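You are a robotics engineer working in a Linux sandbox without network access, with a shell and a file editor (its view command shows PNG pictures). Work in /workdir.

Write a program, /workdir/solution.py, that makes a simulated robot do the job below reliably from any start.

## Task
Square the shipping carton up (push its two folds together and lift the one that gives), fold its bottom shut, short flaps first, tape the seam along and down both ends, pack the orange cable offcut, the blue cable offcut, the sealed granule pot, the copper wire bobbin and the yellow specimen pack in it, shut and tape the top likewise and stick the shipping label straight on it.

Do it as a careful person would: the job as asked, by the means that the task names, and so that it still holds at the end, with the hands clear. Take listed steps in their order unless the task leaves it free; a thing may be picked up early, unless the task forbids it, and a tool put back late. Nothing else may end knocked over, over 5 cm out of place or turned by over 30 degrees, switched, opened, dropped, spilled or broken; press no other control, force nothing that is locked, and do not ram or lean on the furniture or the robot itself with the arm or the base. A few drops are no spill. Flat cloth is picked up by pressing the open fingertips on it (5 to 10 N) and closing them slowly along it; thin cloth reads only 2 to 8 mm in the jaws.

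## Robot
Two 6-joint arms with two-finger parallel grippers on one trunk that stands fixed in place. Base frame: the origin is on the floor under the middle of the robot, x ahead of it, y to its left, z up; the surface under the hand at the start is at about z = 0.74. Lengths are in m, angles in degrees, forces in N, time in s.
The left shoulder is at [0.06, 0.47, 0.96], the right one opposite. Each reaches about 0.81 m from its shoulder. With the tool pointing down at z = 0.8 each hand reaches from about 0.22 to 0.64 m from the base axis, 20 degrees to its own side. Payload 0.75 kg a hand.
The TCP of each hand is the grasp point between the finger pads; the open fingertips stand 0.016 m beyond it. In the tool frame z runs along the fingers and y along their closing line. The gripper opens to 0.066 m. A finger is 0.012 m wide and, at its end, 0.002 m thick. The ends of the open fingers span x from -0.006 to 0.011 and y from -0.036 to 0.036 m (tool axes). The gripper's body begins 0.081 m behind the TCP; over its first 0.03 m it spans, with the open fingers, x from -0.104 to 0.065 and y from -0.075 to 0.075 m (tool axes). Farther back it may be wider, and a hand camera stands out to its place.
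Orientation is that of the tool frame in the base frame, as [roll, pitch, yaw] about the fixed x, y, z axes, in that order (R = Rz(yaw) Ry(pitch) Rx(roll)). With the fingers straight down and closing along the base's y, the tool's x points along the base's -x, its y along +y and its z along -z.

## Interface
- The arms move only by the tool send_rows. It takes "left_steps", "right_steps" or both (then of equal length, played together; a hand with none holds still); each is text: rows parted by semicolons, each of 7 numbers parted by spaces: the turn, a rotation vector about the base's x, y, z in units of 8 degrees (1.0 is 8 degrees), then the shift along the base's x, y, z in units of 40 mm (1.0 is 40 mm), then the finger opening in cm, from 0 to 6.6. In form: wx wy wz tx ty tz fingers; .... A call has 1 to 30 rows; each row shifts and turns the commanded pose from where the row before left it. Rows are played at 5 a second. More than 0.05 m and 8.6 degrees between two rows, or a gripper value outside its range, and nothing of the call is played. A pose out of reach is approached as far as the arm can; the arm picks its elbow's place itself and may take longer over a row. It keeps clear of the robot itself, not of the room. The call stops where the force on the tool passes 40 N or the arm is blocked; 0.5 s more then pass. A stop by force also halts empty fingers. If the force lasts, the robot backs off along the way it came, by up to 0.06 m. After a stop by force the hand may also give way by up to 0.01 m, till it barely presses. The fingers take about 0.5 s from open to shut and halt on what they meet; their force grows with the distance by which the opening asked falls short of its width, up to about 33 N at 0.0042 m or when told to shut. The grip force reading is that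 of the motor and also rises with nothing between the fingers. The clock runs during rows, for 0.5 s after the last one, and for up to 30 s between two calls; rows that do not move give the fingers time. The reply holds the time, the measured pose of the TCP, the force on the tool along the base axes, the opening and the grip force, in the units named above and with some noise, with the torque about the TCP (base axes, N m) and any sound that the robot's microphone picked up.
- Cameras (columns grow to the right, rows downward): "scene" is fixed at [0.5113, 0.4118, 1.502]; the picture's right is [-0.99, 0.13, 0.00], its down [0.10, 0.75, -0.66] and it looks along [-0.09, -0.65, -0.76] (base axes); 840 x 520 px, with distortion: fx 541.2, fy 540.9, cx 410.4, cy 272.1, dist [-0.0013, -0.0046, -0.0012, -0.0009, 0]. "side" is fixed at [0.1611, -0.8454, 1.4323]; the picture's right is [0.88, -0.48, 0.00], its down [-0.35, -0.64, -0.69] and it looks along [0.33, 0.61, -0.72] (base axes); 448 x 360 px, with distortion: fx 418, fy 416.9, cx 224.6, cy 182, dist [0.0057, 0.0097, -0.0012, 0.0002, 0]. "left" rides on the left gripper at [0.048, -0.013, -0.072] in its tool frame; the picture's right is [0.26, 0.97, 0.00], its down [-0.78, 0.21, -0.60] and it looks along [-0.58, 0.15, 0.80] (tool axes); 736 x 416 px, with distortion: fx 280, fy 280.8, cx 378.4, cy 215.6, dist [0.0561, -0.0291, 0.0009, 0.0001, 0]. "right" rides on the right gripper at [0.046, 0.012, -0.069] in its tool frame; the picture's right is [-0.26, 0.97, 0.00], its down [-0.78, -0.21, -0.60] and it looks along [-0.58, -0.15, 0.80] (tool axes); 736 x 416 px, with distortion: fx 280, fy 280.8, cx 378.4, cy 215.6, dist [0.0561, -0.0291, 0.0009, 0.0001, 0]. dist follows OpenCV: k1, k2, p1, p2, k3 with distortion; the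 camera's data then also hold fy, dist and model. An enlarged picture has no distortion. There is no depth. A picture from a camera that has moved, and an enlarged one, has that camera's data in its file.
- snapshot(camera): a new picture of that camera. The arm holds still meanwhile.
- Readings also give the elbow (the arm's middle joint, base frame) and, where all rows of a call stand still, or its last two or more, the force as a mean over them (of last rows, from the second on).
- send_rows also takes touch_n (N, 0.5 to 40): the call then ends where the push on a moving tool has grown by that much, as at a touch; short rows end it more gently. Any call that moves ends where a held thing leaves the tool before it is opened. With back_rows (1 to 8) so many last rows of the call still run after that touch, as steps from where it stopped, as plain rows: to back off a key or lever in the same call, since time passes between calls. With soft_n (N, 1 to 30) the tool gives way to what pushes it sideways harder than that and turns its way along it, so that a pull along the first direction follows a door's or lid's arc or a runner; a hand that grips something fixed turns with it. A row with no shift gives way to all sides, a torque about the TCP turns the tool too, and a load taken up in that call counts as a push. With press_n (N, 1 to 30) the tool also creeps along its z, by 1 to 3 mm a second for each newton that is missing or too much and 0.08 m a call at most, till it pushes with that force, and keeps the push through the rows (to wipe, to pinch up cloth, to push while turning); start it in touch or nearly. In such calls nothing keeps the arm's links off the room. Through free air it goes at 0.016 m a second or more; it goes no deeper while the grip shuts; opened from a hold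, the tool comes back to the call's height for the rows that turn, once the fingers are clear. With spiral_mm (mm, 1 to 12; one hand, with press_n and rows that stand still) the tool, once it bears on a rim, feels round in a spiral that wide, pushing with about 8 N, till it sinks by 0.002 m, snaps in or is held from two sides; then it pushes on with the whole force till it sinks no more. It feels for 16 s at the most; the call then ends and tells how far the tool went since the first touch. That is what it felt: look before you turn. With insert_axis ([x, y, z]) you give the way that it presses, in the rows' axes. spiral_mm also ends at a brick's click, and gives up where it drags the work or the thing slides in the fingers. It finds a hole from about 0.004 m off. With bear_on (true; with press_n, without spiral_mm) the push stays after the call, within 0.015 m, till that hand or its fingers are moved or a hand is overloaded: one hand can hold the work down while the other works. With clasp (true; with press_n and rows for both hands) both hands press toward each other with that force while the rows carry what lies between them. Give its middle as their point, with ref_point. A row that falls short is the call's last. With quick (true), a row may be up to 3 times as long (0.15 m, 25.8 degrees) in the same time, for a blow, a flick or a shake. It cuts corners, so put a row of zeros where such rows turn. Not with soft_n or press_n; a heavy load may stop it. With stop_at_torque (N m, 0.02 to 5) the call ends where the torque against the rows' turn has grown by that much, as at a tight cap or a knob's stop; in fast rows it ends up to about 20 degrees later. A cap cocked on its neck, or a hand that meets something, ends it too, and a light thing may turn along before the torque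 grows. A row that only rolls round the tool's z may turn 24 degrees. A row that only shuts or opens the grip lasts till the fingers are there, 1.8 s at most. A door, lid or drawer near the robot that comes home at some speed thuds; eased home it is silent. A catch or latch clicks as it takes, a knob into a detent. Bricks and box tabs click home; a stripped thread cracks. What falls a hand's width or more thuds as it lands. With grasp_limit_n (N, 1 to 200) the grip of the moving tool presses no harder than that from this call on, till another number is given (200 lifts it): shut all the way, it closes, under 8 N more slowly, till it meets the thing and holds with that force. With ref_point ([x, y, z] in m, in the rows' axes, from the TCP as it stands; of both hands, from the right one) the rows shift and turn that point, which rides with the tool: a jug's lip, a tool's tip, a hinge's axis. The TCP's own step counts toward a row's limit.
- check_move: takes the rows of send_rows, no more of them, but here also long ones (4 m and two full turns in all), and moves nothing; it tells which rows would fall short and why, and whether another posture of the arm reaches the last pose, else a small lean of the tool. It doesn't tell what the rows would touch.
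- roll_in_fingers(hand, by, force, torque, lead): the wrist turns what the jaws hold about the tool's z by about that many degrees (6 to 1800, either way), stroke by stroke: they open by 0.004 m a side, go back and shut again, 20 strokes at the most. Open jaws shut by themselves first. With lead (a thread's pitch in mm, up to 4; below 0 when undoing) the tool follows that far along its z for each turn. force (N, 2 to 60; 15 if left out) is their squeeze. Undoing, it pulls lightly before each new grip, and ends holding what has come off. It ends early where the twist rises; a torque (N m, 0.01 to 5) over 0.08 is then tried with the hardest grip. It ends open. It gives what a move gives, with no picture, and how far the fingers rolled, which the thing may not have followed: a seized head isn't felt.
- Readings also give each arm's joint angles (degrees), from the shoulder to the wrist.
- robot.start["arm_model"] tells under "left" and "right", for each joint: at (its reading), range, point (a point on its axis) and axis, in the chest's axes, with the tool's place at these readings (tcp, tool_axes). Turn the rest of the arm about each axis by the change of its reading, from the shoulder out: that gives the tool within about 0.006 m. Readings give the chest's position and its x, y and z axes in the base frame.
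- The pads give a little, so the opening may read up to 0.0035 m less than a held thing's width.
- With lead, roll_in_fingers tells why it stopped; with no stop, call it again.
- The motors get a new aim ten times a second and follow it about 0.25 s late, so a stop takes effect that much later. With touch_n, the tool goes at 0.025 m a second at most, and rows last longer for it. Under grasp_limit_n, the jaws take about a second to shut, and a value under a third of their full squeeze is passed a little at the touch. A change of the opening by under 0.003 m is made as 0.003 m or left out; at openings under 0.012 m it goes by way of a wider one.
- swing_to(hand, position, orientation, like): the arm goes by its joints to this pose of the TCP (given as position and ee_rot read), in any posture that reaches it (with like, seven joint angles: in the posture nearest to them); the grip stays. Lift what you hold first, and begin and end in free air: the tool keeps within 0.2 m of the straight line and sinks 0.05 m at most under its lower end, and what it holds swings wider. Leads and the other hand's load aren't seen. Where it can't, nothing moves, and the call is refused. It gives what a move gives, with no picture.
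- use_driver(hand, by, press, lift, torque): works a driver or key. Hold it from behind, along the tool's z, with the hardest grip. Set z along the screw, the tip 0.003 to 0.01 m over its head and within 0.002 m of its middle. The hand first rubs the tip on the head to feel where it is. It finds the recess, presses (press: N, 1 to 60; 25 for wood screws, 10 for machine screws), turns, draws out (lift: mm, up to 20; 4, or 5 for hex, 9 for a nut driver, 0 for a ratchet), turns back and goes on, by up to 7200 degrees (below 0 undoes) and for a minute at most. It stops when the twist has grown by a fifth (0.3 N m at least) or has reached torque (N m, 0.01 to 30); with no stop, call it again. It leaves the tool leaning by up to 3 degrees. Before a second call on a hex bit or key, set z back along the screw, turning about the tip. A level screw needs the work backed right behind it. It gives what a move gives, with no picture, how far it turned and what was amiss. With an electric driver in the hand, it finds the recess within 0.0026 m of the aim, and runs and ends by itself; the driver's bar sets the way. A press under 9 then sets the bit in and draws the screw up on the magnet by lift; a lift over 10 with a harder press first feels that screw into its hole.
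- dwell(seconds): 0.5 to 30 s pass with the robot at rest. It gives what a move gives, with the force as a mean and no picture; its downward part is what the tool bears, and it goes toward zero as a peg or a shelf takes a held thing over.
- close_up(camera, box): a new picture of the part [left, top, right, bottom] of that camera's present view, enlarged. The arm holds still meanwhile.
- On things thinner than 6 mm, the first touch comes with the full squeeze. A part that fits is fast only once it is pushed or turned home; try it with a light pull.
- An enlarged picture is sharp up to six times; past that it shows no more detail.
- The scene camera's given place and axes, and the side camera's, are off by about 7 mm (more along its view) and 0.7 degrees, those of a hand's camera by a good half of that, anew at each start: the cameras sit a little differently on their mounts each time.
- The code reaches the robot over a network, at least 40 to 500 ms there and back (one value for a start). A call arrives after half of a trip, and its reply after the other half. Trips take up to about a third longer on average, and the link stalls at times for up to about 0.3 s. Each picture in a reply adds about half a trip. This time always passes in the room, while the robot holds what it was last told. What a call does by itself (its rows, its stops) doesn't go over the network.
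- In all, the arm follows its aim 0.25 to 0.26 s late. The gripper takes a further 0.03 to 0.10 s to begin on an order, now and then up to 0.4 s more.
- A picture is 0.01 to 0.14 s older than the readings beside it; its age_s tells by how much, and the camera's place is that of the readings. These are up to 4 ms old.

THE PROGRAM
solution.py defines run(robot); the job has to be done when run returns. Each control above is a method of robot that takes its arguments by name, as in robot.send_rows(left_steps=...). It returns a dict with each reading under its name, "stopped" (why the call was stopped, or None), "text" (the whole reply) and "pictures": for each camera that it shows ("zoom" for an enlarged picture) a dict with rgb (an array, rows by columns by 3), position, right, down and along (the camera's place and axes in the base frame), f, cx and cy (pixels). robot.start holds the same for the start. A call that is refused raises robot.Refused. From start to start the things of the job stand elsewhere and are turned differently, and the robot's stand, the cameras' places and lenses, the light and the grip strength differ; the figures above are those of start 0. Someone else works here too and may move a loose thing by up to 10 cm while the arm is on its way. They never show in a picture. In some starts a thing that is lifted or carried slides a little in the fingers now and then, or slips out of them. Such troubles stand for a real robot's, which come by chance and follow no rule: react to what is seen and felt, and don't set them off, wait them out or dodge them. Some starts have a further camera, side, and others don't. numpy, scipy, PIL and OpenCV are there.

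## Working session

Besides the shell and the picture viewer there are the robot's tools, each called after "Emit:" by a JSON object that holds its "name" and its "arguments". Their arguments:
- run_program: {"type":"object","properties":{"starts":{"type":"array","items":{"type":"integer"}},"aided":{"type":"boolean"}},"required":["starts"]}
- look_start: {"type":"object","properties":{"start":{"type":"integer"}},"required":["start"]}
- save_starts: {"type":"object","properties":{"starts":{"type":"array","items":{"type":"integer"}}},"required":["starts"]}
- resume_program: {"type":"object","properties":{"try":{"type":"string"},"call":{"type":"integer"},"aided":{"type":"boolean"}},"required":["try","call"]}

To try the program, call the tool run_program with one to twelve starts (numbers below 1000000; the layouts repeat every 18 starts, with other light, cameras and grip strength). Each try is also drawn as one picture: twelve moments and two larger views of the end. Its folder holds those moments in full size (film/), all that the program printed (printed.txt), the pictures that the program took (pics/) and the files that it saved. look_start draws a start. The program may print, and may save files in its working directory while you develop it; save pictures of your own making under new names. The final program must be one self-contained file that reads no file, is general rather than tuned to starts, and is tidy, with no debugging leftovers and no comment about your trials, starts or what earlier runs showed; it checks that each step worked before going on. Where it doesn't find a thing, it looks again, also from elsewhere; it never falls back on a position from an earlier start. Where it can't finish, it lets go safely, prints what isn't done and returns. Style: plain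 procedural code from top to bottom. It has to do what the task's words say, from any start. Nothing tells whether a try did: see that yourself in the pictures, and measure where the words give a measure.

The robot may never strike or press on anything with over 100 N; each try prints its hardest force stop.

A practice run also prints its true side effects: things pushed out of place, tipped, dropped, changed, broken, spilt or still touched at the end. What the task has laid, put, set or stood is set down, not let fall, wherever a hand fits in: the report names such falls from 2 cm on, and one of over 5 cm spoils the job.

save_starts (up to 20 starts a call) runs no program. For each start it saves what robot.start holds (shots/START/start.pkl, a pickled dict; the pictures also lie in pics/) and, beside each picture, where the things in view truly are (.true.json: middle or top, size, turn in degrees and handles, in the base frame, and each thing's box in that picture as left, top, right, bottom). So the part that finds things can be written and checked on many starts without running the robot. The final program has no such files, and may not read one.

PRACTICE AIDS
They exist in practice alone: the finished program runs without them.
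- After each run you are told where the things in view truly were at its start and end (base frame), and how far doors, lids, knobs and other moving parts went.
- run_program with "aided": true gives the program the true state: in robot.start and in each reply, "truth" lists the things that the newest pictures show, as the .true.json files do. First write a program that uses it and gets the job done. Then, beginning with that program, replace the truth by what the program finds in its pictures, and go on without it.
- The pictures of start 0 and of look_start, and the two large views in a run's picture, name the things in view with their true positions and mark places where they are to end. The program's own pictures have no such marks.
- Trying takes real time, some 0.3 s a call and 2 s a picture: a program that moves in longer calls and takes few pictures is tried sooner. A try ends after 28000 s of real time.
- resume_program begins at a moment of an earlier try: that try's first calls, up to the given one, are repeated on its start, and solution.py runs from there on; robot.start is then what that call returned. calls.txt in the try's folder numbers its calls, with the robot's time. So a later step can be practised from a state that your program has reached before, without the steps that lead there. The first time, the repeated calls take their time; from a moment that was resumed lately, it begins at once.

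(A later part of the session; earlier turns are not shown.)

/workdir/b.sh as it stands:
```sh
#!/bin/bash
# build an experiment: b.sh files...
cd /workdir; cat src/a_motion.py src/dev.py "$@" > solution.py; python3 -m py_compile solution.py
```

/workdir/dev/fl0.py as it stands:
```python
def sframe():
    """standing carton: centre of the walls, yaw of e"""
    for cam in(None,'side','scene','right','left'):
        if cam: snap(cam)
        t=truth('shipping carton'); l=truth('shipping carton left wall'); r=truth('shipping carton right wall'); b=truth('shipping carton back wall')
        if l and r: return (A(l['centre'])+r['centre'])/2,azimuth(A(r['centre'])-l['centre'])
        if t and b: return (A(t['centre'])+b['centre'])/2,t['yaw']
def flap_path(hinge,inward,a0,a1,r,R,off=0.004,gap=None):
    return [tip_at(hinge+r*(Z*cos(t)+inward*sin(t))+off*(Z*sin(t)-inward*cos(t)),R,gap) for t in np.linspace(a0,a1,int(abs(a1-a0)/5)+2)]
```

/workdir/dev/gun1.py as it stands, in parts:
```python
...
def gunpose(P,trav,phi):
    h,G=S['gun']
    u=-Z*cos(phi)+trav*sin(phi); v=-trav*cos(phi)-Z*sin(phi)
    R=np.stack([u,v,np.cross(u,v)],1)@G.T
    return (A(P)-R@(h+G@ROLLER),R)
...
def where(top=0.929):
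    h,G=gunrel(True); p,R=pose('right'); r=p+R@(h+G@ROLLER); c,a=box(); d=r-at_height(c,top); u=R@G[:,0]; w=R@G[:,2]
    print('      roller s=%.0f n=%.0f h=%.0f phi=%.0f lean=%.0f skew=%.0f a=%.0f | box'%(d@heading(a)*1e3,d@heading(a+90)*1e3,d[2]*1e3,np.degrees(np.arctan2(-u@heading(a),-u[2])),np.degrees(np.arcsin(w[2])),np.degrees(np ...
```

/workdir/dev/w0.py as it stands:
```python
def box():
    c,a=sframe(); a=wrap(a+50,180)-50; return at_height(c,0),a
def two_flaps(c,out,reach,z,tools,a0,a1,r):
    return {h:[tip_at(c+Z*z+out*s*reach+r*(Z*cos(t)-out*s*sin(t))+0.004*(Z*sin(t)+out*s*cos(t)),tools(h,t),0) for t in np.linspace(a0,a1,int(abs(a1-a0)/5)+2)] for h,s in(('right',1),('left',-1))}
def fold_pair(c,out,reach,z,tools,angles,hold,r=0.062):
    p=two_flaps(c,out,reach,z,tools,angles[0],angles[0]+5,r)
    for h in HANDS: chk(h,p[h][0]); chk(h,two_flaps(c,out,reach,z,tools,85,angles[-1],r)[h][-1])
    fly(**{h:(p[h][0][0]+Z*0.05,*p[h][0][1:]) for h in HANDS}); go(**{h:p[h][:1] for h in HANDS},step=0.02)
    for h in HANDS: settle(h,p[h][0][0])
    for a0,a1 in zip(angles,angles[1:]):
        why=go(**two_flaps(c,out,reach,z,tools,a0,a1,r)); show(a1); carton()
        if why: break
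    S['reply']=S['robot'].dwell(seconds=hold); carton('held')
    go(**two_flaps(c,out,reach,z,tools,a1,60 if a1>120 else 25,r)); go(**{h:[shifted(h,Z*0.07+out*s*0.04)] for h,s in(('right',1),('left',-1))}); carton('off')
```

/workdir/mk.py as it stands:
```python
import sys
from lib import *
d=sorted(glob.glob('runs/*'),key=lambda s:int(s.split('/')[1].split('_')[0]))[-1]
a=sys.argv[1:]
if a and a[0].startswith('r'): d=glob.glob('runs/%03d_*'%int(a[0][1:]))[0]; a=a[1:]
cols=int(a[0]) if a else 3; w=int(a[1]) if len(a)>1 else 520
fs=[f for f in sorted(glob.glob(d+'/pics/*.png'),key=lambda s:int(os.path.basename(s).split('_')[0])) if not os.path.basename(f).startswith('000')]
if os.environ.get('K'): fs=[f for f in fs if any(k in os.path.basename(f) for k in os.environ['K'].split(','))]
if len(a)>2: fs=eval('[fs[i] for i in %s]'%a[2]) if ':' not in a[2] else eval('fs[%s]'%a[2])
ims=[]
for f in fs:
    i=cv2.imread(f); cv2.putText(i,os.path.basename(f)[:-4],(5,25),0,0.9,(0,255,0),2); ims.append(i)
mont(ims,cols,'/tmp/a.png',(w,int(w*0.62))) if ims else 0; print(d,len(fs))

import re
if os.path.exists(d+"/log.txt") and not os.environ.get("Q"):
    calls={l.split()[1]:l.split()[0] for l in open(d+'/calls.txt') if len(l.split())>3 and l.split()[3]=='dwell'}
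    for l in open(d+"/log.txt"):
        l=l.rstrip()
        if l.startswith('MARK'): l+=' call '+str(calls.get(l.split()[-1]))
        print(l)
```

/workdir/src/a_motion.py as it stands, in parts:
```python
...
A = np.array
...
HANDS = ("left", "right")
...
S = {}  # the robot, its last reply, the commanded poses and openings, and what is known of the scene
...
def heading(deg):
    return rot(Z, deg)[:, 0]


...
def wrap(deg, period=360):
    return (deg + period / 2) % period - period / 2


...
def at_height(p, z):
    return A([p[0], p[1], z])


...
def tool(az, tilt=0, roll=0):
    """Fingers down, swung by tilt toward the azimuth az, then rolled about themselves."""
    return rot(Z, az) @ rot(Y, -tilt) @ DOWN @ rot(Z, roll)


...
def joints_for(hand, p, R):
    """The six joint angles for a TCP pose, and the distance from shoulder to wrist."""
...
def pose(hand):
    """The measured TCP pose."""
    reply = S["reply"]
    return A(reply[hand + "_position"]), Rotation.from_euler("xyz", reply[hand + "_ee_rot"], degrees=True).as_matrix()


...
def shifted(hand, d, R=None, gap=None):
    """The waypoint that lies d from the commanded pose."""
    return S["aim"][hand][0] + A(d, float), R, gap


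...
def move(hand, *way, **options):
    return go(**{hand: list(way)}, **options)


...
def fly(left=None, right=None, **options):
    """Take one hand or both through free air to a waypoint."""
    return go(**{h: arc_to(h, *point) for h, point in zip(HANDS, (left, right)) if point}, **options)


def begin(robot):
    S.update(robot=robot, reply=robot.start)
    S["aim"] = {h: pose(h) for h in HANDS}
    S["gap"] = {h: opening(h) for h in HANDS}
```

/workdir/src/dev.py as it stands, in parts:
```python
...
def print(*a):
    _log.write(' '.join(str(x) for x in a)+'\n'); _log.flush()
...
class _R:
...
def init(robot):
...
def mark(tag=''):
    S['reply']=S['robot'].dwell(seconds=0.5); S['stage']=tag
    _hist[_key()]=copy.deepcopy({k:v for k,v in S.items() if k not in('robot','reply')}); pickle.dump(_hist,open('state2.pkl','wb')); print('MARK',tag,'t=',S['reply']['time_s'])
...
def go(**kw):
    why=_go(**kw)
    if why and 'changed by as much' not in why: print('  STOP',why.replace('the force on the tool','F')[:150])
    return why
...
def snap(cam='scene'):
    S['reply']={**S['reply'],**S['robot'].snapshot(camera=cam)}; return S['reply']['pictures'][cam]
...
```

Emit:
{"name": "resume_program", "arguments": {"try": "035_start14", "call": 230, "aided": true}}

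```text
start 14: the program ran to its end; ended at 659 s after 40 calls; force stops 0; side effects: ship carton back bottom is still touched; ship gun is still touched; picture: runs/038_start14/film.png
truly, at the start (base frame, m): shipping carton middle [0.44, -0.215, 0.742], turned -90.0 degrees; orange cable offcut middle [0.375, -0.04, 0.754], turned 0.0 degrees; shipping carton inside top [0.395, -0.215, 0.828], turned -90.0 degrees; blue cable offcut middle [0.375, 0.02, 0.752], turned 0.0 degrees; sealed granule pot middle [0.378, 0.122, 0.76], turned 159.0 degrees; copper wire bobbin middle [0.504, 0.208, 0.758], turned 161.0 degrees; yellow specimen pack middle [0.51, 0.115, 0.754], turned -90.0 degrees; shipping label middle [0.56, 0.0, 0.815], turned -90.0 degrees; shipping carton front bottom flap middle [0.346, -0.215, 0.742], turned to 0.0 degrees (shut 90.0, open 0.0); shipping carton left bottom flap middle [0.35, -0.18, 0.749], turned to 0.0 degrees (shut 90.0, open 0.0); shipping carton back bottom flap middle [0.346, -0.385, 0.752], turned to 0.0 degrees (shut 90.0, open 0.0); shipping carton left wall middle [0.44, -0.18, 0.749], turned to 2.0 degrees (shut 90.0, open 0.0); shipping carton back wall middle [0.44, -0.385, 0.752], turned to 178.0 degrees (shut 90.0, open 0.0); shipping carton right bottom flap middle [0.35, -0.42, 0.745], turned to -0.0 degrees (shut 90.0, open 0.0); shipping carton right wall middle [0.44, -0.42, 0.745], turned to 2.0 degrees (shut 90.0, open 0.0); shipping carton front top flap middle [0.534, -0.215, 0.742], turned to 0.0 degrees (shut 90.0, open 0.0)
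truly, at the end (base frame, m): shipping carton middle [0.278, -0.216, 0.876], turned -48.0 degrees; orange cable offcut middle [0.359, 0.279, 0.754], turned 1.0 degrees; shipping carton inside top [0.343, -0.158, 0.921], turned -48.0 degrees; blue cable offcut middle [0.36, 0.339, 0.752], turned 0.0 degrees; sealed granule pot middle [0.377, 0.148, 0.76], turned 165.0 degrees; copper wire bobbin middle [0.504, 0.208, 0.758], turned 161.0 degrees; yellow specimen pack middle [0.51, 0.115, 0.754], turned -90.0 degrees; shipping label middle [0.56, 0.0, 0.815], turned -90.0 degrees; shipping carton back bottom flap middle [0.373, -0.126, 0.927], turned to 90.5 degrees (shut 90.0, open 0.0); shipping carton front bottom flap middle [0.31, -0.187, 0.927], turned to 90.2 degrees (shut 90.0, open 0.0); red tape gun middle [0.211, -0.013, 1.149], turned -54.0 degrees; shipping carton right bottom flap middle [0.393, -0.216, 0.921], turned to 93.0 degrees (shut 90.0, open 0.0); shipping carton left bottom flap middle [0.29, -0.097, 0.918], turned to 96.4 degrees (shut 90.0, open 0.0); shipping carton back wall middle [0.405, -0.097, 0.876], turned to 88.6 degrees (shut 90.0, open 0.0); shipping carton right wall middle [0.423, -0.247, 0.876], turned to 91.4 degrees (shut 90.0, open 0.0); shipping carton left wall middle [0.26, -0.066, 0.876], turned to 91.4 degrees (shut 90.0, open 0.0)
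truly, parts that move: shipping carton front bottom flap turns from 90 (shut) to 0 (open) degrees: 0 at the start, 0 to 90.4 on the way, 90.2 at the end; shipping carton left bottom flap turns from 90 (shut) to 0 (open) degrees: 0 at the start, 0 to 96.4 on the way, 96.4 at the end; shipping carton back bottom flap turns from 90 (shut) to 0 (open) degrees: 0 at the start, 0 to 90.5 on the way, 90.5 at the end; shipping carton left wall turns from 90 (shut) to 0 (open) degrees: 2 at the start, 2 to 91.5 on the way, 91.4 at the end; shipping carton back wall turns from 90 (shut) to 0 (open) degrees: 178 at the start, 88.5 to 178 on the way, 88.6 at the end; shipping carton right bottom flap turns from 90 (shut) to 0 (open) degrees: -0 at the start, -0 to 93 on the way, 93 at the end; shipping carton right wall turns from 90 (shut) to 0 (open) degrees: 2 at the start, 2 to 91.4 on the way, 91.4 at the end; shipping carton front top flap turns from 90 (shut) to 0 (open) degrees: 0 at the start, 0 to 0 on the way, 0 at the end
```

```bash
cd /workdir; K=zoom,scene python3 mk.py 3 480 -6:
```

```text
runs/038_start14 6
resumed 035_start14 0.0005 outside
tilt 0.15 -0.04 72
      roller s=148 n=0 h=-36 phi=72 lean=1 skew=-0 a=49 | box 350 -154 -43 | e -4 1 -9 F -10 -5 -2 M 1 -39 1 gap 21.8
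    ~ rip
wall 0.125 -0.04 74
      roller s=135 n=-1 h=-52 phi=74 lean=2 skew=1 a=47 | box 347 -154 -44 | e 7 -6 -26 F 22 9 -9 M 2 -35 30 gap 21.8
    ~ rip, rip
up 0.125 0.025 74
      roller s=127 n=1 h=8 phi=75 lean=2 skew=2 a=47 | box 347 -154 -44 | e -1 1 -33 F 1 1 -8 M -1 -40 -16 gap 21.8
clear 0.135 0.05 55
      roller s=142 n=3 h=41 phi=56 lean=3 skew=2 a=47 | box 347 -154 -44 | e 4 4 -31 F 7 5 -6 M 13 -16 -5 gap 21.8
over 0.115 0.05 0
      roller s=116 n=3 h=62 phi=1 lean=3 skew=1 a=48 | box 347 -154 -44 | e 4 8 -16 F 5 8 -1 M -11 20 10 gap 21.8
MARK over t= 573.6 call 238
   G a=47.7 side=3.8 h 20 -6 -39
    ~ rip
land 0.112 -0.025 0
      roller s=112 n=3 h=11 phi=1 lean=1 skew=0 a=45 | box 347 -154 -44 | e 1 2 18 F 4 5 16 M -23 28 5 gap 21.8
    ~ rip, rip
top 0.04 -0.025 0
      roller s=40 n=5 h=11 phi=1 lean=1 skew=0 a=45 | box 347 -154 -44 | e 3 3 16 F 4 5 15 M -14 33 8 gap 21.8
MARK half t= 587.1 call 245
    ~ rip, rip
top2 -0.04 -0.025 0
      roller s=-46 n=5 h=11 phi=3 lean=0 skew=0 a=46 | box 347 -154 -44 | e 4 2 14 F 3 5 14 M -18 39 6 gap 21.8
    ~ rip, rip, rip
top3 -0.118 -0.025 -5
      roller s=-112 n=-9 h=7 phi=-2 lean=5 skew=4 a=42 | box 321 -148 -48 | e 1 -1 8 F 3 -6 0 M -3 52 10 gap 22.1
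lift -0.125 0.03 -10
      roller s=-136 n=-16 h=48 phi=-7 lean=4 skew=5 a=45 | box 342 -156 -48 | e 1 0 -4 F 5 -7 -10 M 18 27 4 gap 22.0
turn -0.145 0.02 -80
      roller s=-156 n=-12 h=24 phi=-77 lean=2 skew=3 a=45 | box 342 -156 -48 | e 0 3 -8 F 14 -7 -4 M -6 47 18 gap 22.0
MARK turned t= 617.4 call 253
  ik  l D=0.561 -58 40 55 -33 46 47
[625.7] hold l tip(362 -154 938) e(17 -6 39) eR(-7 -3 2) F(2 -2 26) gap0.0
   G a=45.0 side=-0.0 h 30 -1 -48
MARK end t= 627.0 call 258
down -0.145 -0.015 -82
      roller s=-141 n=1 h=-2 phi=-83 lean=1 skew=7 a=46 | box 342 -156 -48 | e 0 2 -8 F -5 2 -3 M -7 31 -20 gap 22.0
    ~ rip
wall -0.12 -0.015 -84
      roller s=-135 n=-23 h=-32 phi=-80 lean=2 skew=1 a=38 | box 342 -156 -48 | e -12 -4 -21 F -18 5 -8 M -4 73 -10 gap 23.4
wall -0.12 -0.06 -84
      roller s=-136 n=-22 h=-61 phi=-78 lean=1 skew=0 a=38 | box 342 -156 -48 | e -10 -3 2 F -2 -3 -1 M 17 58 -10 gap 23.5
MARK walled t= 638.0 call 263
tip -0.13 -0.06 -35
      roller s=-159 n=-34 h=-72 phi=-29 lean=9 skew=-1 a=36 | box 342 -156 -48 | e -4 3 -17 F -10 8 -4 M 9 7 -13 gap 24.5
away -0.18 0.0 -35
      roller s=-203 n=-29 h=-0 phi=-28 lean=6 skew=1 a=38 | box 342 -156 -48 | e 1 4 -4 F 10 -7 -9 M 22 27 15 gap 24.4
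    ~ snap
away -0.18 0.08 -20
      roller s=-203 n=-10 h=70 phi=-16 lean=3 skew=5 a=44 | box 342 -156 -48 | e -9 9 -19 F 0 1 -9 M 21 22 4 gap 23.7
```

View /tmp/a.png

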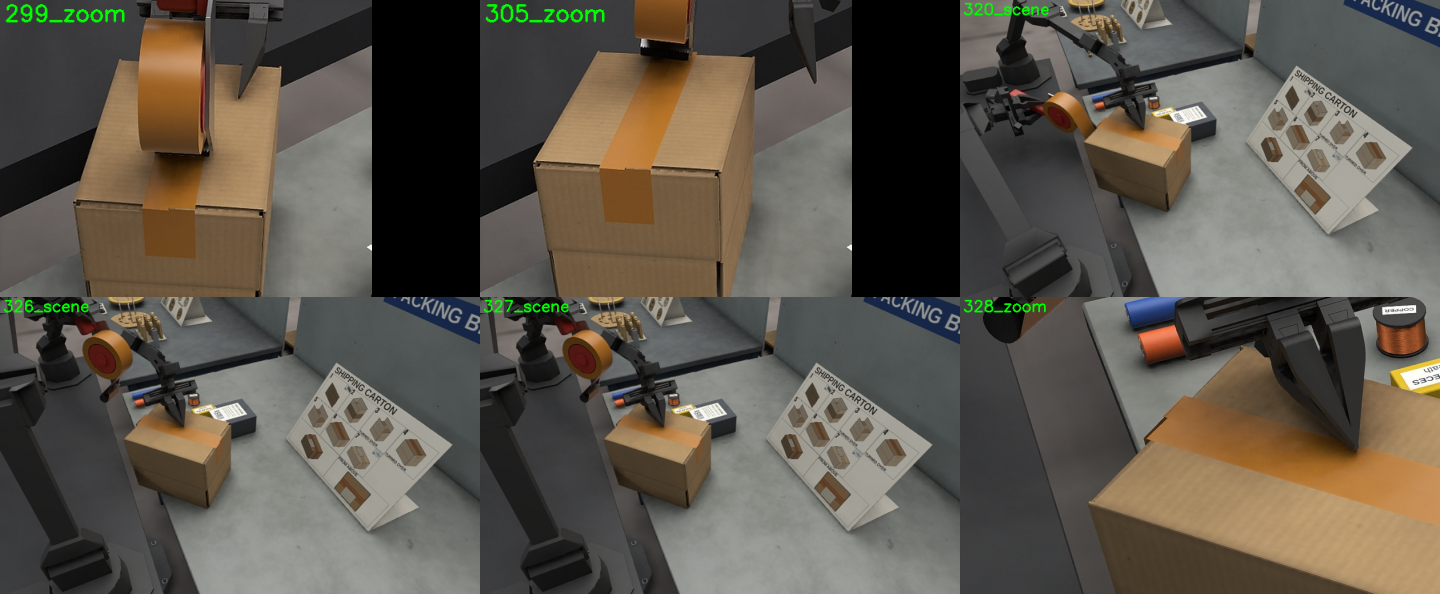

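```bash
cd /workdir; tail -3 runs/038*/calls.txt; cat > dev/e29.py <<'E'
def run(robot):
    begin(_R(robot)); snap('side')
    c,a=box(); top=at_height(c,0.929); e=heading(a); n=heading(a+90); P=lambda s,h:top+e*s+Z*h
    move('right',shifted('right',Z*0.1-Y*0.2+X*0.05),step=0.02)
    move('left',shifted('left',Z*0.08)); fly(left=(P(-0.24,0.03),tool(a,15),0.066)); snap('left')
E
./b.sh dev/fl0.py dev/gun1.py dev/w0.py dev/e29.py
```

```text
268 658.1 s snapshot
269 658.3 s snapshot
270 658.5 s close_up
```

Emit:
{"name": "resume_program", "arguments": {"try": "038_start14", "call": 270, "aided": true}}

```text
start 14: the program ran to its end; ended at 666 s after 5 calls; force stops 1, the hardest at 40 N; side effects: ship gun on the floor; picture: runs/039_start14/film.png
truly, at the start (base frame, m): shipping carton middle [0.44, -0.215, 0.742], turned -90.0 degrees; orange cable offcut middle [0.375, -0.04, 0.754], turned 0.0 degrees; shipping carton inside top [0.395, -0.215, 0.828], turned -90.0 degrees; blue cable offcut middle [0.375, 0.02, 0.752], turned 0.0 degrees; sealed granule pot middle [0.378, 0.122, 0.76], turned 159.0 degrees; copper wire bobbin middle [0.504, 0.208, 0.758], turned 161.0 degrees; yellow specimen pack middle [0.51, 0.115, 0.754], turned -90.0 degrees; shipping label middle [0.56, 0.0, 0.815], turned -90.0 degrees; shipping carton front bottom flap middle [0.346, -0.215, 0.742], turned to 0.0 degrees (shut 90.0, open 0.0); shipping carton left bottom flap middle [0.35, -0.18, 0.749], turned to 0.0 degrees (shut 90.0, open 0.0); shipping carton back bottom flap middle [0.346, -0.385, 0.752], turned to 0.0 degrees (shut 90.0, open 0.0); shipping carton left wall middle [0.44, -0.18, 0.749], turned to 2.0 degrees (shut 90.0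, open 0.0); shipping carton back wall middle [0.44, -0.385, 0.752], turned to 178.0 degrees (shut 90.0, open 0.0); shipping carton right bottom flap middle [0.35, -0.42, 0.745], turned to -0.0 degrees (shut 90.0, open 0.0); shipping carton right wall middle [0.44, -0.42, 0.745], turned to 2.0 degrees (shut 90.0, open 0.0); shipping carton front top flap middle [0.534, -0.215, 0.742], turned to 0.0 degrees (shut 90.0, open 0.0)
truly, at the end (base frame, m): shipping carton middle [0.298, -0.112, 0.876], turned -2.0 degrees; orange cable offcut middle [0.359, 0.279, 0.754], turned 1.0 degrees; shipping carton inside top [0.302, -0.025, 0.921], turned -2.0 degrees; blue cable offcut middle [0.36, 0.339, 0.752], turned 0.0 degrees; sealed granule pot middle [0.377, 0.148, 0.76], turned 165.0 degrees; copper wire bobbin middle [0.504, 0.208, 0.758], turned 161.0 degrees; yellow specimen pack middle [0.51, 0.115, 0.754], turned -90.0 degrees; shipping label middle [0.56, 0.0, 0.815], turned -90.0 degrees; shipping carton back bottom flap middle [0.299, 0.019, 0.927], turned to 90.5 degrees (shut 90.0, open 0.0); shipping carton left bottom flap middle [0.221, -0.02, 0.918], turned to 96.6 degrees (shut 90.0, open 0.0); shipping carton front bottom flap middle [0.3, -0.068, 0.927], turned to 90.2 degrees (shut 90.0, open 0.0); shipping carton back wall middle [0.301, 0.062, 0.876], turned to 88.6 degrees (shut 90.0, open 0.0); shipping carton right bottom flap middle [0.378, -0.029, 0.921], turned to 92.9 degrees (shut 90.0, open 0.0); shipping carton left wall middle [0.178, -0.02, 0.876], turned to 91.4 degrees (shut 90.0, open 0.0); shipping carton right wall middle [0.421, -0.03, 0.876], turned to 91.4 degrees (shut 90.0, open 0.0); shipping carton back top flap middle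 [0.301, 0.062, 0.783], turned to 0.6 degrees (shut 90.0, open 0.0)
truly, parts that move: shipping carton front bottom flap turns from 90 (shut) to 0 (open) degrees: 0 at the start, 0 to 90.4 on the way, 90.2 at the end; shipping carton left bottom flap turns from 90 (shut) to 0 (open) degrees: 0 at the start, 0 to 96.6 on the way, 96.6 at the end; shipping carton back bottom flap turns from 90 (shut) to 0 (open) degrees: 0 at the start, 0 to 90.5 on the way, 90.5 at the end; shipping carton left wall turns from 90 (shut) to 0 (open) degrees: 2 at the start, 2 to 91.5 on the way, 91.4 at the end; shipping carton back wall turns from 90 (shut) to 0 (open) degrees: 178 at the start, 88.5 to 178 on the way, 88.6 at the end; shipping carton right bottom flap turns from 90 (shut) to 0 (open) degrees: -0 at the start, -0 to 93.1 on the way, 92.9 at the end; shipping carton right wall turns from 90 (shut) to 0 (open) degrees: 2 at the start, 2 to 91.4 on the way, 91.4 at the end; shipping carton front top flap turns from 90 (shut) to 0 (open) degrees: 0 at the start, 0 to 0 on the way, 0 at the end
```

```bash
cd /workdir; K=left python3 mk.py 1 700 -1:
```

```text
runs/039_start14 1
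    ~ thud
  STOP stopped in row 11 (left hand): F passed its limit at 40 N (the readings are from after the stop); the commanded pose is now the measured one
```

View /tmp/a.png

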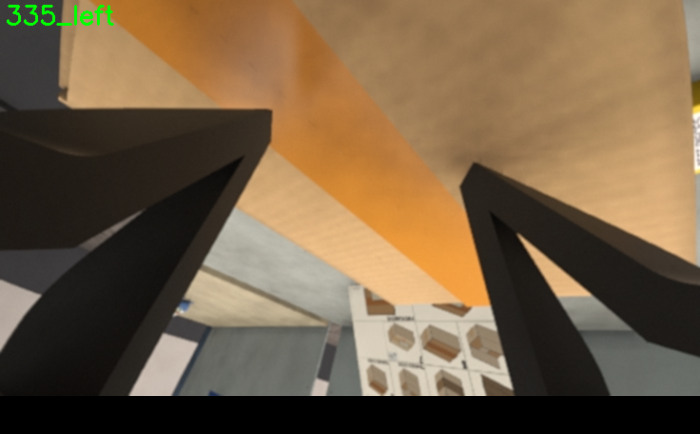

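```bash
cd /workdir; cat > dev/e29.py <<'E'
def run(robot):
    init(robot); snap('side')
    c,a=box(); top=at_height(c,0.929); e=heading(a); n=heading(a+90); tr=-e; P=lambda s,h:top+e*s+Z*h
    def roll(tag,s,h,phi,step=0.004,pic=None,**k):
        w=gunpose(P(s,h)+S.get('off',0),tr,phi); why=move('right',w,step=step,turn=2,hold=1,**k); print(tag,s,h,phi); where()
    S['off']=Z*0.008
    roll('down',-0.142,0.0,-88); roll('wall',-0.122,0.01,-90,step=0.002); roll('wall',-0.122,-0.02,-90); roll('wall',-0.122,-0.05,-90); mark('walled')
    for f in(-70,-55,-45,-35,-25): roll('tip',-0.128,-0.05,f)
    roll('away',-0.18,0.0,-35); roll('away',-0.18,0.08,-20)
    move('right',shifted('right',Z*0.05-Y*0.3+X*0.1),step=0.02)
    move('left',shifted('left',Z*0.12)); fly(left=(P(-0.24,0.08),tool(a,15),0.066)); move('left',(P(-0.24,0.02),)); snap('left')
E
./b.sh dev/fl0.py dev/gun1.py dev/w0.py dev/e29.py
```

```text
(no output)
```

Emit:
{"name": "resume_program", "arguments": {"try": "038_start14", "call": 258, "aided": true}}

```text
start 14: the program ran to its end; ended at 676 s after 18 calls; force stops 0; side effects: ship gun is still touched; picture: runs/040_start14/film.png
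truly, at the start (base frame, m): shipping carton middle [0.44, -0.215, 0.742], turned -90.0 degrees; orange cable offcut middle [0.375, -0.04, 0.754], turned 0.0 degrees; shipping carton inside top [0.395, -0.215, 0.828], turned -90.0 degrees; blue cable offcut middle [0.375, 0.02, 0.752], turned 0.0 degrees; sealed granule pot middle [0.378, 0.122, 0.76], turned 159.0 degrees; copper wire bobbin middle [0.504, 0.208, 0.758], turned 161.0 degrees; yellow specimen pack middle [0.51, 0.115, 0.754], turned -90.0 degrees; shipping label middle [0.56, 0.0, 0.815], turned -90.0 degrees; shipping carton front bottom flap middle [0.346, -0.215, 0.742], turned to 0.0 degrees (shut 90.0, open 0.0); shipping carton left bottom flap middle [0.35, -0.18, 0.749], turned to 0.0 degrees (shut 90.0, open 0.0); shipping carton back bottom flap middle [0.346, -0.385, 0.752], turned to 0.0 degrees (shut 90.0, open 0.0); shipping carton left wall middle [0.44, -0.18, 0.749], turned to 2.0 degrees (shut 90.0, open 0.0); shipping carton back wall middle [0.44, -0.385, 0.752], turned to 178.0 degrees (shut 90.0, open 0.0); shipping carton right bottom flap middle [0.35, -0.42, 0.745], turned to -0.0 degrees (shut 90.0, open 0.0); shipping carton right wall middle [0.44, -0.42, 0.745], turned to 2.0 degrees (shut 90.0, open 0.0); shipping carton front top flap middle [0.534, -0.215, 0.742], turned to 0.0 degrees (shut 90.0, open 0.0)
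truly, at the end (base frame, m): shipping carton middle [0.278, -0.216, 0.876], turned -48.0 degrees; orange cable offcut middle [0.359, 0.279, 0.754], turned 1.0 degrees; shipping carton inside top [0.343, -0.158, 0.921], turned -48.0 degrees; blue cable offcut middle [0.36, 0.339, 0.752], turned 0.0 degrees; sealed granule pot middle [0.377, 0.148, 0.76], turned 165.0 degrees; copper wire bobbin middle [0.504, 0.208, 0.758], turned 161.0 degrees; yellow specimen pack middle [0.51, 0.115, 0.754], turned -90.0 degrees; shipping label middle [0.56, 0.0, 0.815], turned -90.0 degrees; red tape gun middle [0.306, -0.327, 1.216], turned -105.0 degrees; shipping carton left wall middle [0.26, -0.066, 0.876], turned to 91.4 degrees (shut 90.0, open 0.0); shipping carton left bottom flap middle [0.289, -0.097, 0.917], turned to 98.6 degrees (shut 90.0, open 0.0); shipping carton left top flap middle [0.262, -0.068, 0.787], turned to 4.1 degrees (shut 90.0, open 0.0); shipping carton back bottom flap middle [0.372, -0.126, 0.927], turned to 90.6 degrees (shut 90.0, open 0.0); shipping carton front bottom flap middle [0.31, -0.187, 0.927], turned to 90.3 degrees (shut 90.0, open 0.0); shipping carton back wall middle [0.404, -0.097, 0.876], turned to 88.6 degrees (shut 90.0, open 0.0); shipping carton back top flap middle [0.404, -0.098, 0.783], turned to 1.0 degrees (shut 90.0, open 0.0)
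truly, parts that move: shipping carton front bottom flap turns from 90 (shut) to 0 (open) degrees: 0 at the start, 0 to 90.4 on the way, 90.3 at the end; shipping carton left bottom flap turns from 90 (shut) to 0 (open) degrees: 0 at the start, 0 to 98.6 on the way, 98.6 at the end; shipping carton back bottom flap turns from 90 (shut) to 0 (open) degrees: 0 at the start, 0 to 90.6 on the way, 90.6 at the end; shipping carton left wall turns from 90 (shut) to 0 (open) degrees: 2 at the start, 2 to 91.5 on the way, 91.4 at the end; shipping carton back wall turns from 90 (shut) to 0 (open) degrees: 178 at the start, 88.5 to 178 on the way, 88.6 at the end; shipping carton right bottom flap turns from 90 (shut) to 0 (open) degrees: -0 at the start, -0 to 93.9 on the way, 93.9 at the end; shipping carton right wall turns from 90 (shut) to 0 (open) degrees: 2 at the start, 2 to 91.4 on the way, 91.4 at the end; shipping carton front top flap turns from 90 (shut) to 0 (open) degrees: 0 at the start, 0 to 0.9 on the way, 0.9 at the end
```

```bash
cd /workdir; K=left python3 mk.py 1 700 -1:
```

```text
runs/040_start14 1
resumed 038_start14 0.0005 end
down -0.142 0.0 -88
      roller s=-141 n=3 h=7 phi=-89 lean=1 skew=1 a=45 | box 342 -156 -48 | e 0 2 -6 F 1 -1 -2 M -3 36 -12 gap 22.0
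wall -0.122 0.01 -90
      roller s=-126 n=-1 h=10 phi=-94 lean=3 skew=0 a=44 | box 342 -156 -48 | e -4 0 -24 F -17 9 -7 M 0 -8 -16 gap 21.8
wall -0.122 -0.02 -90
      roller s=-124 n=1 h=11 phi=-95 lean=2 skew=0 a=44 | box 342 -156 -48 | e -3 0 4 F -6 2 3 M 10 -62 -12 gap 22.0
wall -0.122 -0.05 -90
      roller s=-125 n=-4 h=11 phi=-104 lean=2 skew=-1 a=43 | box 342 -156 -48 | e -3 0 4 F 4 -3 4 M 3 -93 0 gap 24.1
MARK walled t= 640.1 call 264
tip -0.128 -0.05 -70
      roller s=-116 n=-29 h=12 phi=-91 lean=5 skew=-8 a=34 | box 342 -156 -48 | e -3 0 -14 F -14 7 0 M -19 -92 -9 gap 25.9
tip -0.128 -0.05 -55
      roller s=-98 n=-31 h=12 phi=-78 lean=8 skew=-8 a=33 | box 342 -156 -48 | e -3 3 -11 F -12 8 3 M -27 -106 -9 gap 26.3
tip -0.128 -0.05 -45
      roller s=-86 n=-32 h=13 phi=-70 lean=10 skew=-7 a=32 | box 342 -156 -48 | e -3 3 -8 F -11 7 4 M -33 -109 -12 gap 27.2
tip -0.128 -0.05 -35
      roller s=-76 n=-38 h=12 phi=-62 lean=13 skew=-6 a=30 | box 342 -156 -48 | e -7 2 -4 F -12 5 6 M -43 -124 -4 gap 27.7
tip -0.128 -0.05 -25
      roller s=-61 n=-54 h=11 phi=-54 lean=18 skew=-7 a=25 | box 342 -156 -48 | e -2 4 0 F -8 6 10 M -70 -133 -8 gap 28.3
    ~ snap
away -0.18 0.0 -35
      roller s=-207 n=-76 h=8 phi=-32 lean=20 skew=-14 a=21 | box 342 -156 -48 | e -2 3 -8 F 10 -7 -8 M 12 34 10 gap 21.1
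away -0.18 0.08 -20
      roller s=-203 n=-74 h=80 phi=-21 lean=24 skew=-9 a=22 | box 342 -156 -48 | e -12 8 -24 F 0 -1 -9 M 34 21 11 gap 21.1
```

View /tmp/a.png

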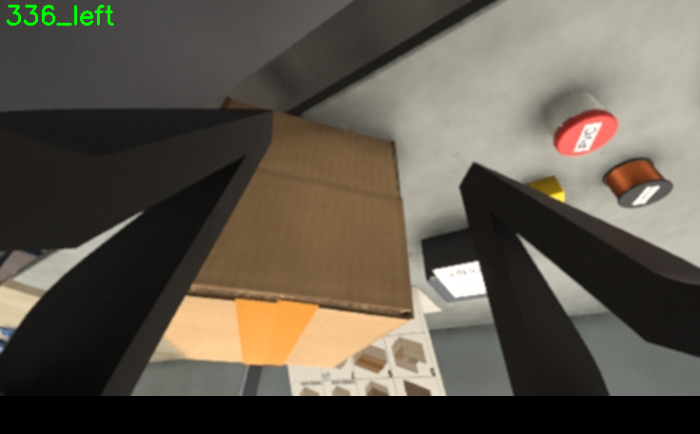

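```bash
cd /workdir
cat > dev/e30.py <<'E'
def run(robot):
    init(robot); rng=np.random.default_rng(1); log=[]
    def rec(): log.append({h:dict(aim=S['aim'][h],pose=pose(h),F=S['reply'][h+'_contact_force'],M=S['reply'][h+'_moment'],q=S['reply'][h+'_joint angles']) for h in HANDS})
    for l,r in(((A([0.3,0.15,1.05]),tool(-50,20)),(A([0.42,-0.45,1.05]),tool(0,10))),((A([0.33,-0.05,1.05]),tool(-55,48)),(A([0.55,-0.5,1.05]),tool(20,50,90))),((A([0.35,0.3,0.95]),tool(-20,0)),(A([0.3,-0.25,1.05]),tool(40,40)))):
        fly(left=(*l,0.066),right=(*r,0.066)); rec()
        for k in range(16):
            go(**{h:[(p+rng.uniform(-0.025,0.025,3),Rotation.from_rotvec(rng.normal(0,0.07,3)).as_matrix()@R)] for h,(p,R) in(('left',l),('right',r))},step=0.008 if k%2 else 0.03,turn=2 if k%2 else 8); rec()
    pickle.dump(log,open('fr.pkl','wb'))
E
./b.sh dev/e30.py
```

```text
(no output)
```

Emit:
{"name": "run_program", "arguments": {"starts": [14,32,50]}}

```text
start 14: the program ran to its end; ended at 81 s after 51 calls; force stops 0; side effects: none; picture: runs/041_start14/film.png
truly, at the start (base frame, m): shipping carton middle [0.44, -0.215, 0.742], turned -90.0 degrees; orange cable offcut middle [0.375, -0.04, 0.754], turned 0.0 degrees; shipping carton inside top [0.395, -0.215, 0.828], turned -90.0 degrees; blue cable offcut middle [0.375, 0.02, 0.752], turned 0.0 degrees; sealed granule pot middle [0.378, 0.122, 0.76], turned 159.0 degrees; copper wire bobbin middle [0.504, 0.208, 0.758], turned 161.0 degrees; yellow specimen pack middle [0.51, 0.115, 0.754], turned -90.0 degrees; shipping label middle [0.56, 0.0, 0.815], turned -90.0 degrees; shipping carton front bottom flap middle [0.346, -0.215, 0.742], turned to 0.0 degrees (shut 90.0,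 open 0.0); shipping carton left bottom flap middle [0.35, -0.18, 0.749], turned to 0.0 degrees (shut 90.0, open 0.0); shipping carton back bottom flap middle [0.346, -0.385, 0.752], turned to 0.0 degrees (shut 90.0, open 0.0); shipping carton left wall middle [0.44, -0.18, 0.749], turned to 2.0 degrees (shut 90.0, open 0.0); shipping carton back wall middle [0.44, -0.385, 0.752], turned to 178.0 degrees (shut 90.0, open 0.0); shipping carton right bottom flap middle [0.35, -0.42, 0.745], turned to -0.0 degrees (shut 90.0, open 0.0); shipping carton right wall middle [0.44, -0.42, 0.745], turned to 2.0 degrees (shut 90.0, open 0.0); shipping carton front top flap middle [0.534, -0.215, 0.742], turned to 0.0 degrees (shut 90.0, open 0.0)
truly, at the end (base frame, m): shipping carton middle [0.44, -0.215, 0.742], turned -90.0 degrees; orange cable offcut middle [0.375, -0.04, 0.754], turned 0.0 degrees; shipping carton inside top [0.395, -0.215, 0.828], turned -90.0 degrees; blue cable offcut middle [0.375, 0.02, 0.752], turned 0.0 degrees; sealed granule pot middle [0.378, 0.122, 0.76], turned 159.0 degrees; copper wire bobbin middle [0.504, 0.208, 0.758], turned 161.0 degrees; yellow specimen pack middle [0.51, 0.115, 0.754], turned -90.0 degrees; shipping label middle [0.56, 0.0, 0.815], turned -90.0 degrees; shipping carton left bottom flap middle [0.35, -0.18, 0.749], turned to 0.0 degrees (shut 90.0, open 0.0); shipping carton front bottom flap middle [0.346, -0.215, 0.742], turned to 0.0 degrees (shut 90.0, open 0.0); shipping carton back bottom flap middle [0.346, -0.385, 0.752], turned to 0.0 degrees (shut 90.0, open 0.0); shipping carton left wall middle [0.44, -0.18, 0.749], turned to 2.0 degrees (shut 90.0, open 0.0); shipping carton right bottom flap middle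 [0.35, -0.42, 0.745], turned to -0.0 degrees (shut 90.0, open 0.0); shipping carton back wall middle [0.44, -0.385, 0.752], turned to 178.0 degrees (shut 90.0, open 0.0); shipping carton left top flap middle [0.53, -0.18, 0.749], turned to 0.0 degrees (shut 90.0, open 0.0); shipping carton right wall middle [0.44, -0.42, 0.745], turned to 2.0 degrees (shut 90.0, open 0.0)
truly, parts that move: shipping carton front bottom flap turns from 90 (shut) to 0 (open) degrees: 0 at the start, 0 to 0 on the way, 0 at the end; shipping carton left bottom flap turns from 90 (shut) to 0 (open) degrees: 0 at the start, 0 to 0 on the way, 0 at the end; shipping carton back bottom flap turns from 90 (shut) to 0 (open) degrees: 0 at the start, 0 to 0 on the way, 0 at the end; shipping carton left wall turns from 90 (shut) to 0 (open) degrees: 2 at the start, 2 to 2 on the way, 2 at the end; shipping carton back wall turns from 90 (shut) to 0 (open) degrees: 178 at the start, 178 to 178 on the way, 178 at the end; shipping carton right bottom flap turns from 90 (shut) to 0 (open) degrees: -0 at the start, -0 to -0 on the way, -0 at the end; shipping carton right wall turns from 90 (shut) to 0 (open) degrees: 2 at the start, 2 to 2 on the way, 2 at the end; shipping carton front top flap turns from 90 (shut) to 0 (open) degrees: 0 at the start, 0 to 0 on the way, 0 at the end

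start 32: the program ran to its end; ended at 78 s after 51 calls; force stops 0; side effects: none; picture: runs/041_start32/film.png
truly, at the start (base frame, m): shipping carton middle [0.44, -0.215, 0.742], turned -90.0 degrees; orange cable offcut middle [0.375, -0.04, 0.754], turned 0.0 degrees; shipping carton inside top [0.395, -0.215, 0.828], turned -90.0 degrees; blue cable offcut middle [0.375, 0.02, 0.752], turned 0.0 degrees; sealed granule pot middle [0.378, 0.122, 0.76], turned 159.0 degrees; copper wire bobbin middle [0.504, 0.208, 0.758], turned 161.0 degrees; yellow specimen pack middle [0.51, 0.115, 0.754], turned -90.0 degrees; shipping label middle [0.56, 0.0, 0.815], turned -90.0 degrees; shipping carton left wall middle [0.44, -0.18, 0.749], turned to 2.0 degrees (shut 90.0, open 0.0); shipping carton front bottom flap middle [0.346, -0.215, 0.742], turned to 0.0 degrees (shut 90.0, open 0.0); shipping carton left bottom flap middle [0.35, -0.18, 0.749], turned to 0.0 degrees (shut 90.0, open 0.0); shipping carton back wall middle [0.44, -0.385, 0.752], turned to 178.0 degrees (shut 90.0, open 0.0); shipping carton back bottom flap middle [0.346, -0.385, 0.752], turned to 0.0 degrees (shut 90.0, open 0.0); shipping carton front top flap middle [0.534, -0.215, 0.742], turned to 0.0 degrees (shut 90.0, open 0.0); shipping carton left top flap middle [0.53, -0.18, 0.749], turned to 0.0 degrees (shut 90.0, open 0.0); shipping carton right wall middle [0.44, -0.42, 0.745], turned to 2.0 degrees (shut 90.0, open 0.0)
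truly, at the end (base frame, m): shipping carton middle [0.44, -0.215, 0.742], turned -90.0 degrees; orange cable offcut middle [0.375, -0.04, 0.754], turned 0.0 degrees; shipping carton inside top [0.395, -0.215, 0.828], turned -90.0 degrees; blue cable offcut middle [0.375, 0.02, 0.752], turned 0.0 degrees; sealed granule pot middle [0.378, 0.122, 0.76], turned 159.0 degrees; copper wire bobbin middle [0.504, 0.208, 0.758], turned 161.0 degrees; yellow specimen pack middle [0.51, 0.115, 0.754], turned -90.0 degrees; shipping label middle [0.56, 0.0, 0.815], turned -90.0 degrees; shipping carton left bottom flap middle [0.35, -0.18, 0.749], turned to 0.0 degrees (shut 90.0, open 0.0); shipping carton front bottom flap middle [0.346, -0.215, 0.742], turned to 0.0 degrees (shut 90.0, open 0.0); shipping carton back bottom flap middle [0.346, -0.385, 0.752], turned to 0.0 degrees (shut 90.0, open 0.0); shipping carton left wall middle [0.44, -0.18, 0.749], turned to 2.0 degrees (shut 90.0, open 0.0); shipping carton right bottom flap middle [0.35, -0.42, 0.745], turned to -0.0 degrees (shut 90.0, open 0.0); shipping carton back wall middle [0.44, -0.385, 0.752], turned to 178.0 degrees (shut 90.0, open 0.0); shipping carton right wall middle [0.44, -0.42, 0.745], turned to 2.0 degrees (shut 90.0, open 0.0); shipping carton left top flap middle [0.53, -0.18, 0.749], turned to 0.0 degrees (shut 90.0, open 0.0)
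truly, parts that move: shipping carton left wall turns from 90 (shut) to 0 (open) degrees: 2 at the start, 2 to 2 on the way, 2 at the end; shipping carton front bottom flap turns from 90 (shut) to 0 (open) degrees: 0 at the start, 0 to 0 on the way, 0 at the end; shipping carton left bottom flap turns from 90 (shut) to 0 (open) degrees: 0 at the start, 0 to 0 on the way, 0 at the end; shipping carton back wall turns from 90 (shut) to 0 (open) degrees: 178 at the start, 178 to 178 on the way, 178 at the end; shipping carton back bottom flap turns from 90 (shut) to 0 (open) degrees: 0 at the start, 0 to 0 on the way, 0 at the end; shipping carton front top flap turns from 90 (shut) to 0 (open) degrees: 0 at the start, 0 to 0 on the way, 0 at the end; shipping carton left top flap turns from 90 (shut) to 0 (open) degrees: 0 at the start, 0 to 0 on the way, 0 at the end; shipping carton right wall turns from 90 (shut) to 0 (open) degrees: 2 at the start, 2 to 2 on the way, 2 at the end

start 50: the program ran to its end; ended at 83 s after 51 calls; force stops 0; side effects: none; picture: runs/041_start50/film.png
truly, at the start (base frame, m): shipping carton middle [0.44, -0.215, 0.742], turned -90.0 degrees; orange cable offcut middle [0.375, -0.04, 0.754], turned 0.0 degrees; shipping carton inside top [0.395, -0.215, 0.828], turned -90.0 degrees; blue cable offcut middle [0.375, 0.02, 0.752], turned 0.0 degrees; sealed granule pot middle [0.378, 0.122, 0.76], turned 159.0 degrees; copper wire bobbin middle [0.504, 0.208, 0.758], turned 161.0 degrees; yellow specimen pack middle [0.51, 0.115, 0.754], turned -90.0 degrees; shipping label middle [0.56, 0.0, 0.815], turned -90.0 degrees; shipping carton left bottom flap middle [0.35, -0.18, 0.749], turned to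 0.0 degrees (shut 90.0, open 0.0); shipping carton left wall middle [0.44, -0.18, 0.749], turned to 2.0 degrees (shut 90.0, open 0.0); shipping carton front bottom flap middle [0.346, -0.215, 0.742], turned to 0.0 degrees (shut 90.0, open 0.0); shipping carton left top flap middle [0.53, -0.18, 0.749], turned to 0.0 degrees (shut 90.0, open 0.0); shipping carton front top flap middle [0.534, -0.215, 0.742], turned to 0.0 degrees (shut 90.0, open 0.0); shipping carton back bottom flap middle [0.346, -0.385, 0.752], turned to 0.0 degrees (shut 90.0, open 0.0); shipping carton back wall middle [0.44, -0.385, 0.752], turned to 178.0 degrees (shut 90.0, open 0.0); shipping carton right bottom flap middle [0.35, -0.42, 0.745], turned to -0.0 degrees (shut 90.0, open 0.0)
truly, at the end (base frame, m): shipping carton middle [0.44, -0.215, 0.742], turned -90.0 degrees; orange cable offcut middle [0.375, -0.04, 0.754], turned 0.0 degrees; shipping carton inside top [0.395, -0.215, 0.828], turned -90.0 degrees; blue cable offcut middle [0.375, 0.02, 0.752], turned 0.0 degrees; sealed granule pot middle [0.378, 0.122, 0.76], turned 159.0 degrees; copper wire bobbin middle [0.504, 0.208, 0.758], turned 161.0 degrees; yellow specimen pack middle [0.51, 0.115, 0.754], turned -90.0 degrees; shipping label middle [0.56, 0.0, 0.815], turned -90.0 degrees; shipping carton left bottom flap middle [0.35, -0.18, 0.749], turned to 0.0 degrees (shut 90.0, open 0.0); shipping carton front bottom flap middle [0.346, -0.215, 0.742], turned to 0.0 degrees (shut 90.0, open 0.0); shipping carton back bottom flap middle [0.346, -0.385, 0.752], turned to 0.0 degrees (shut 90.0, open 0.0); shipping carton left wall middle [0.44, -0.18, 0.749], turned to 2.0 degrees (shut 90.0, open 0.0); shipping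 carton right bottom flap middle [0.35, -0.42, 0.745], turned to -0.0 degrees (shut 90.0, open 0.0); shipping carton back wall middle [0.44, -0.385, 0.752], turned to 178.0 degrees (shut 90.0, open 0.0); shipping carton left top flap middle [0.53, -0.18, 0.749], turned to 0.0 degrees (shut 90.0, open 0.0); shipping carton right wall middle [0.44, -0.42, 0.745], turned to 2.0 degrees (shut 90.0, open 0.0)
truly, parts that move: shipping carton left bottom flap turns from 90 (shut) to 0 (open) degrees: 0 at the start, 0 to 0 on the way, 0 at the end; shipping carton left wall turns from 90 (shut) to 0 (open) degrees: 2 at the start, 2 to 2 on the way, 2 at the end; shipping carton front bottom flap turns from 90 (shut) to 0 (open) degrees: 0 at the start, 0 to 0 on the way, 0 at the end; shipping carton left top flap turns from 90 (shut) to 0 (open) degrees: 0 at the start, 0 to 0 on the way, 0 at the end; shipping carton front top flap turns from 90 (shut) to 0 (open) degrees: 0 at the start, 0 to 0 on the way, 0 at the end; shipping carton back bottom flap turns from 90 (shut) to 0 (open) degrees: 0 at the start, 0 to 0 on the way, 0 at the end; shipping carton back wall turns from 90 (shut) to 0 (open) degrees: 178 at the start, 178 to 178 on the way, 178 at the end; shipping carton right bottom flap turns from 90 (shut) to 0 (open) degrees: -0 at the start, -0 to -0 on the way, -0 at the end
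```

```bash
cd /workdir; cat > /tmp/fr.py <<'E'
exec(open('/workdir/src/a_motion.py').read())
import pickle,glob
np.set_printoptions(precision=2,suppress=True,linewidth=200)
for f in sorted(glob.glob('/workdir/runs/*/fr.pkl')):
  L=pickle.load(open(f,'rb')); print(f)
  for h in HANDS:
    qa=A([joints_for(h,*l[h]['aim'])[0] for l in L]); qm=A([joints_for(h,*l[h]['pose'])[0] for l in L])
    e=wrap(qm-qa); dm=wrap(np.diff(qm,axis=0)); e=e[1:]
    o=[]
    for j in range(6):
        up=dm[:,j]>0.4; dn=dm[:,j]<-0.4
        o.append('%+.2f/%+.2f (%.2f)'%(e[up,j].mean(),e[dn,j].mean(),(e[up,j].std()+e[dn,j].std())/2))
    print(h[0],'  '.join(o))
E
python3 /tmp/fr.py; ls -la --time-style=full-iso runs/04[1-3]*/fr.pkl
```

```text
/workdir/runs/041_start14/fr.pkl
l +0.30/+0.84 (0.20)  -0.72/+1.19 (0.49)  -0.81/+0.27 (0.26)  -2.15/-1.38 (0.79)  +0.32/+1.01 (0.33)  +1.18/+2.02 (0.86)
r -0.03/+0.37 (0.34)  -0.75/+0.82 (0.26)  -0.41/+0.69 (0.49)  -0.23/+0.40 (0.87)  -0.54/+0.20 (0.63)  +0.00/+0.49 (0.92)
/workdir/runs/041_start32/fr.pkl
l +0.14/+0.61 (0.20)  -0.53/+1.32 (0.51)  -0.99/+0.03 (0.34)  -1.82/-1.25 (0.80)  +0.34/+0.89 (0.32)  +1.01/+1.43 (1.03)
r -0.05/+0.31 (0.36)  -0.97/+0.61 (0.25)  -0.40/+0.72 (0.54)  -0.26/+0.39 (0.98)  -0.39/+0.35 (0.67)  -0.01/+0.51 (1.06)
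/workdir/runs/041_start50/fr.pkl
l +0.17/+0.68 (0.20)  -1.02/+0.86 (0.49)  -0.80/+0.21 (0.34)  -1.93/-1.14 (0.76)  +0.49/+1.11 (0.42)  +0.92/+1.68 (0.89)
r -0.10/+0.23 (0.40)  -0.93/+0.65 (0.28)  -0.62/+0.55 (0.61)  -0.01/+0.70 (0.99)  -0.20/+0.51 (0.81)  -0.29/+0.30 (1.06)
-rw-r--r-- 1 agent agent 47782 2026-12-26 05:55:23.158460886 +0000 runs/041_start14/fr.pkl
-rw-r--r-- 1 agent agent 47782 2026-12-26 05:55:21.942644076 +0000 runs/041_start32/fr.pkl
-rw-r--r-- 1 agent agent 47782 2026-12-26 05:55:23.966388463 +0000 runs/041_start50/fr.pkl
```

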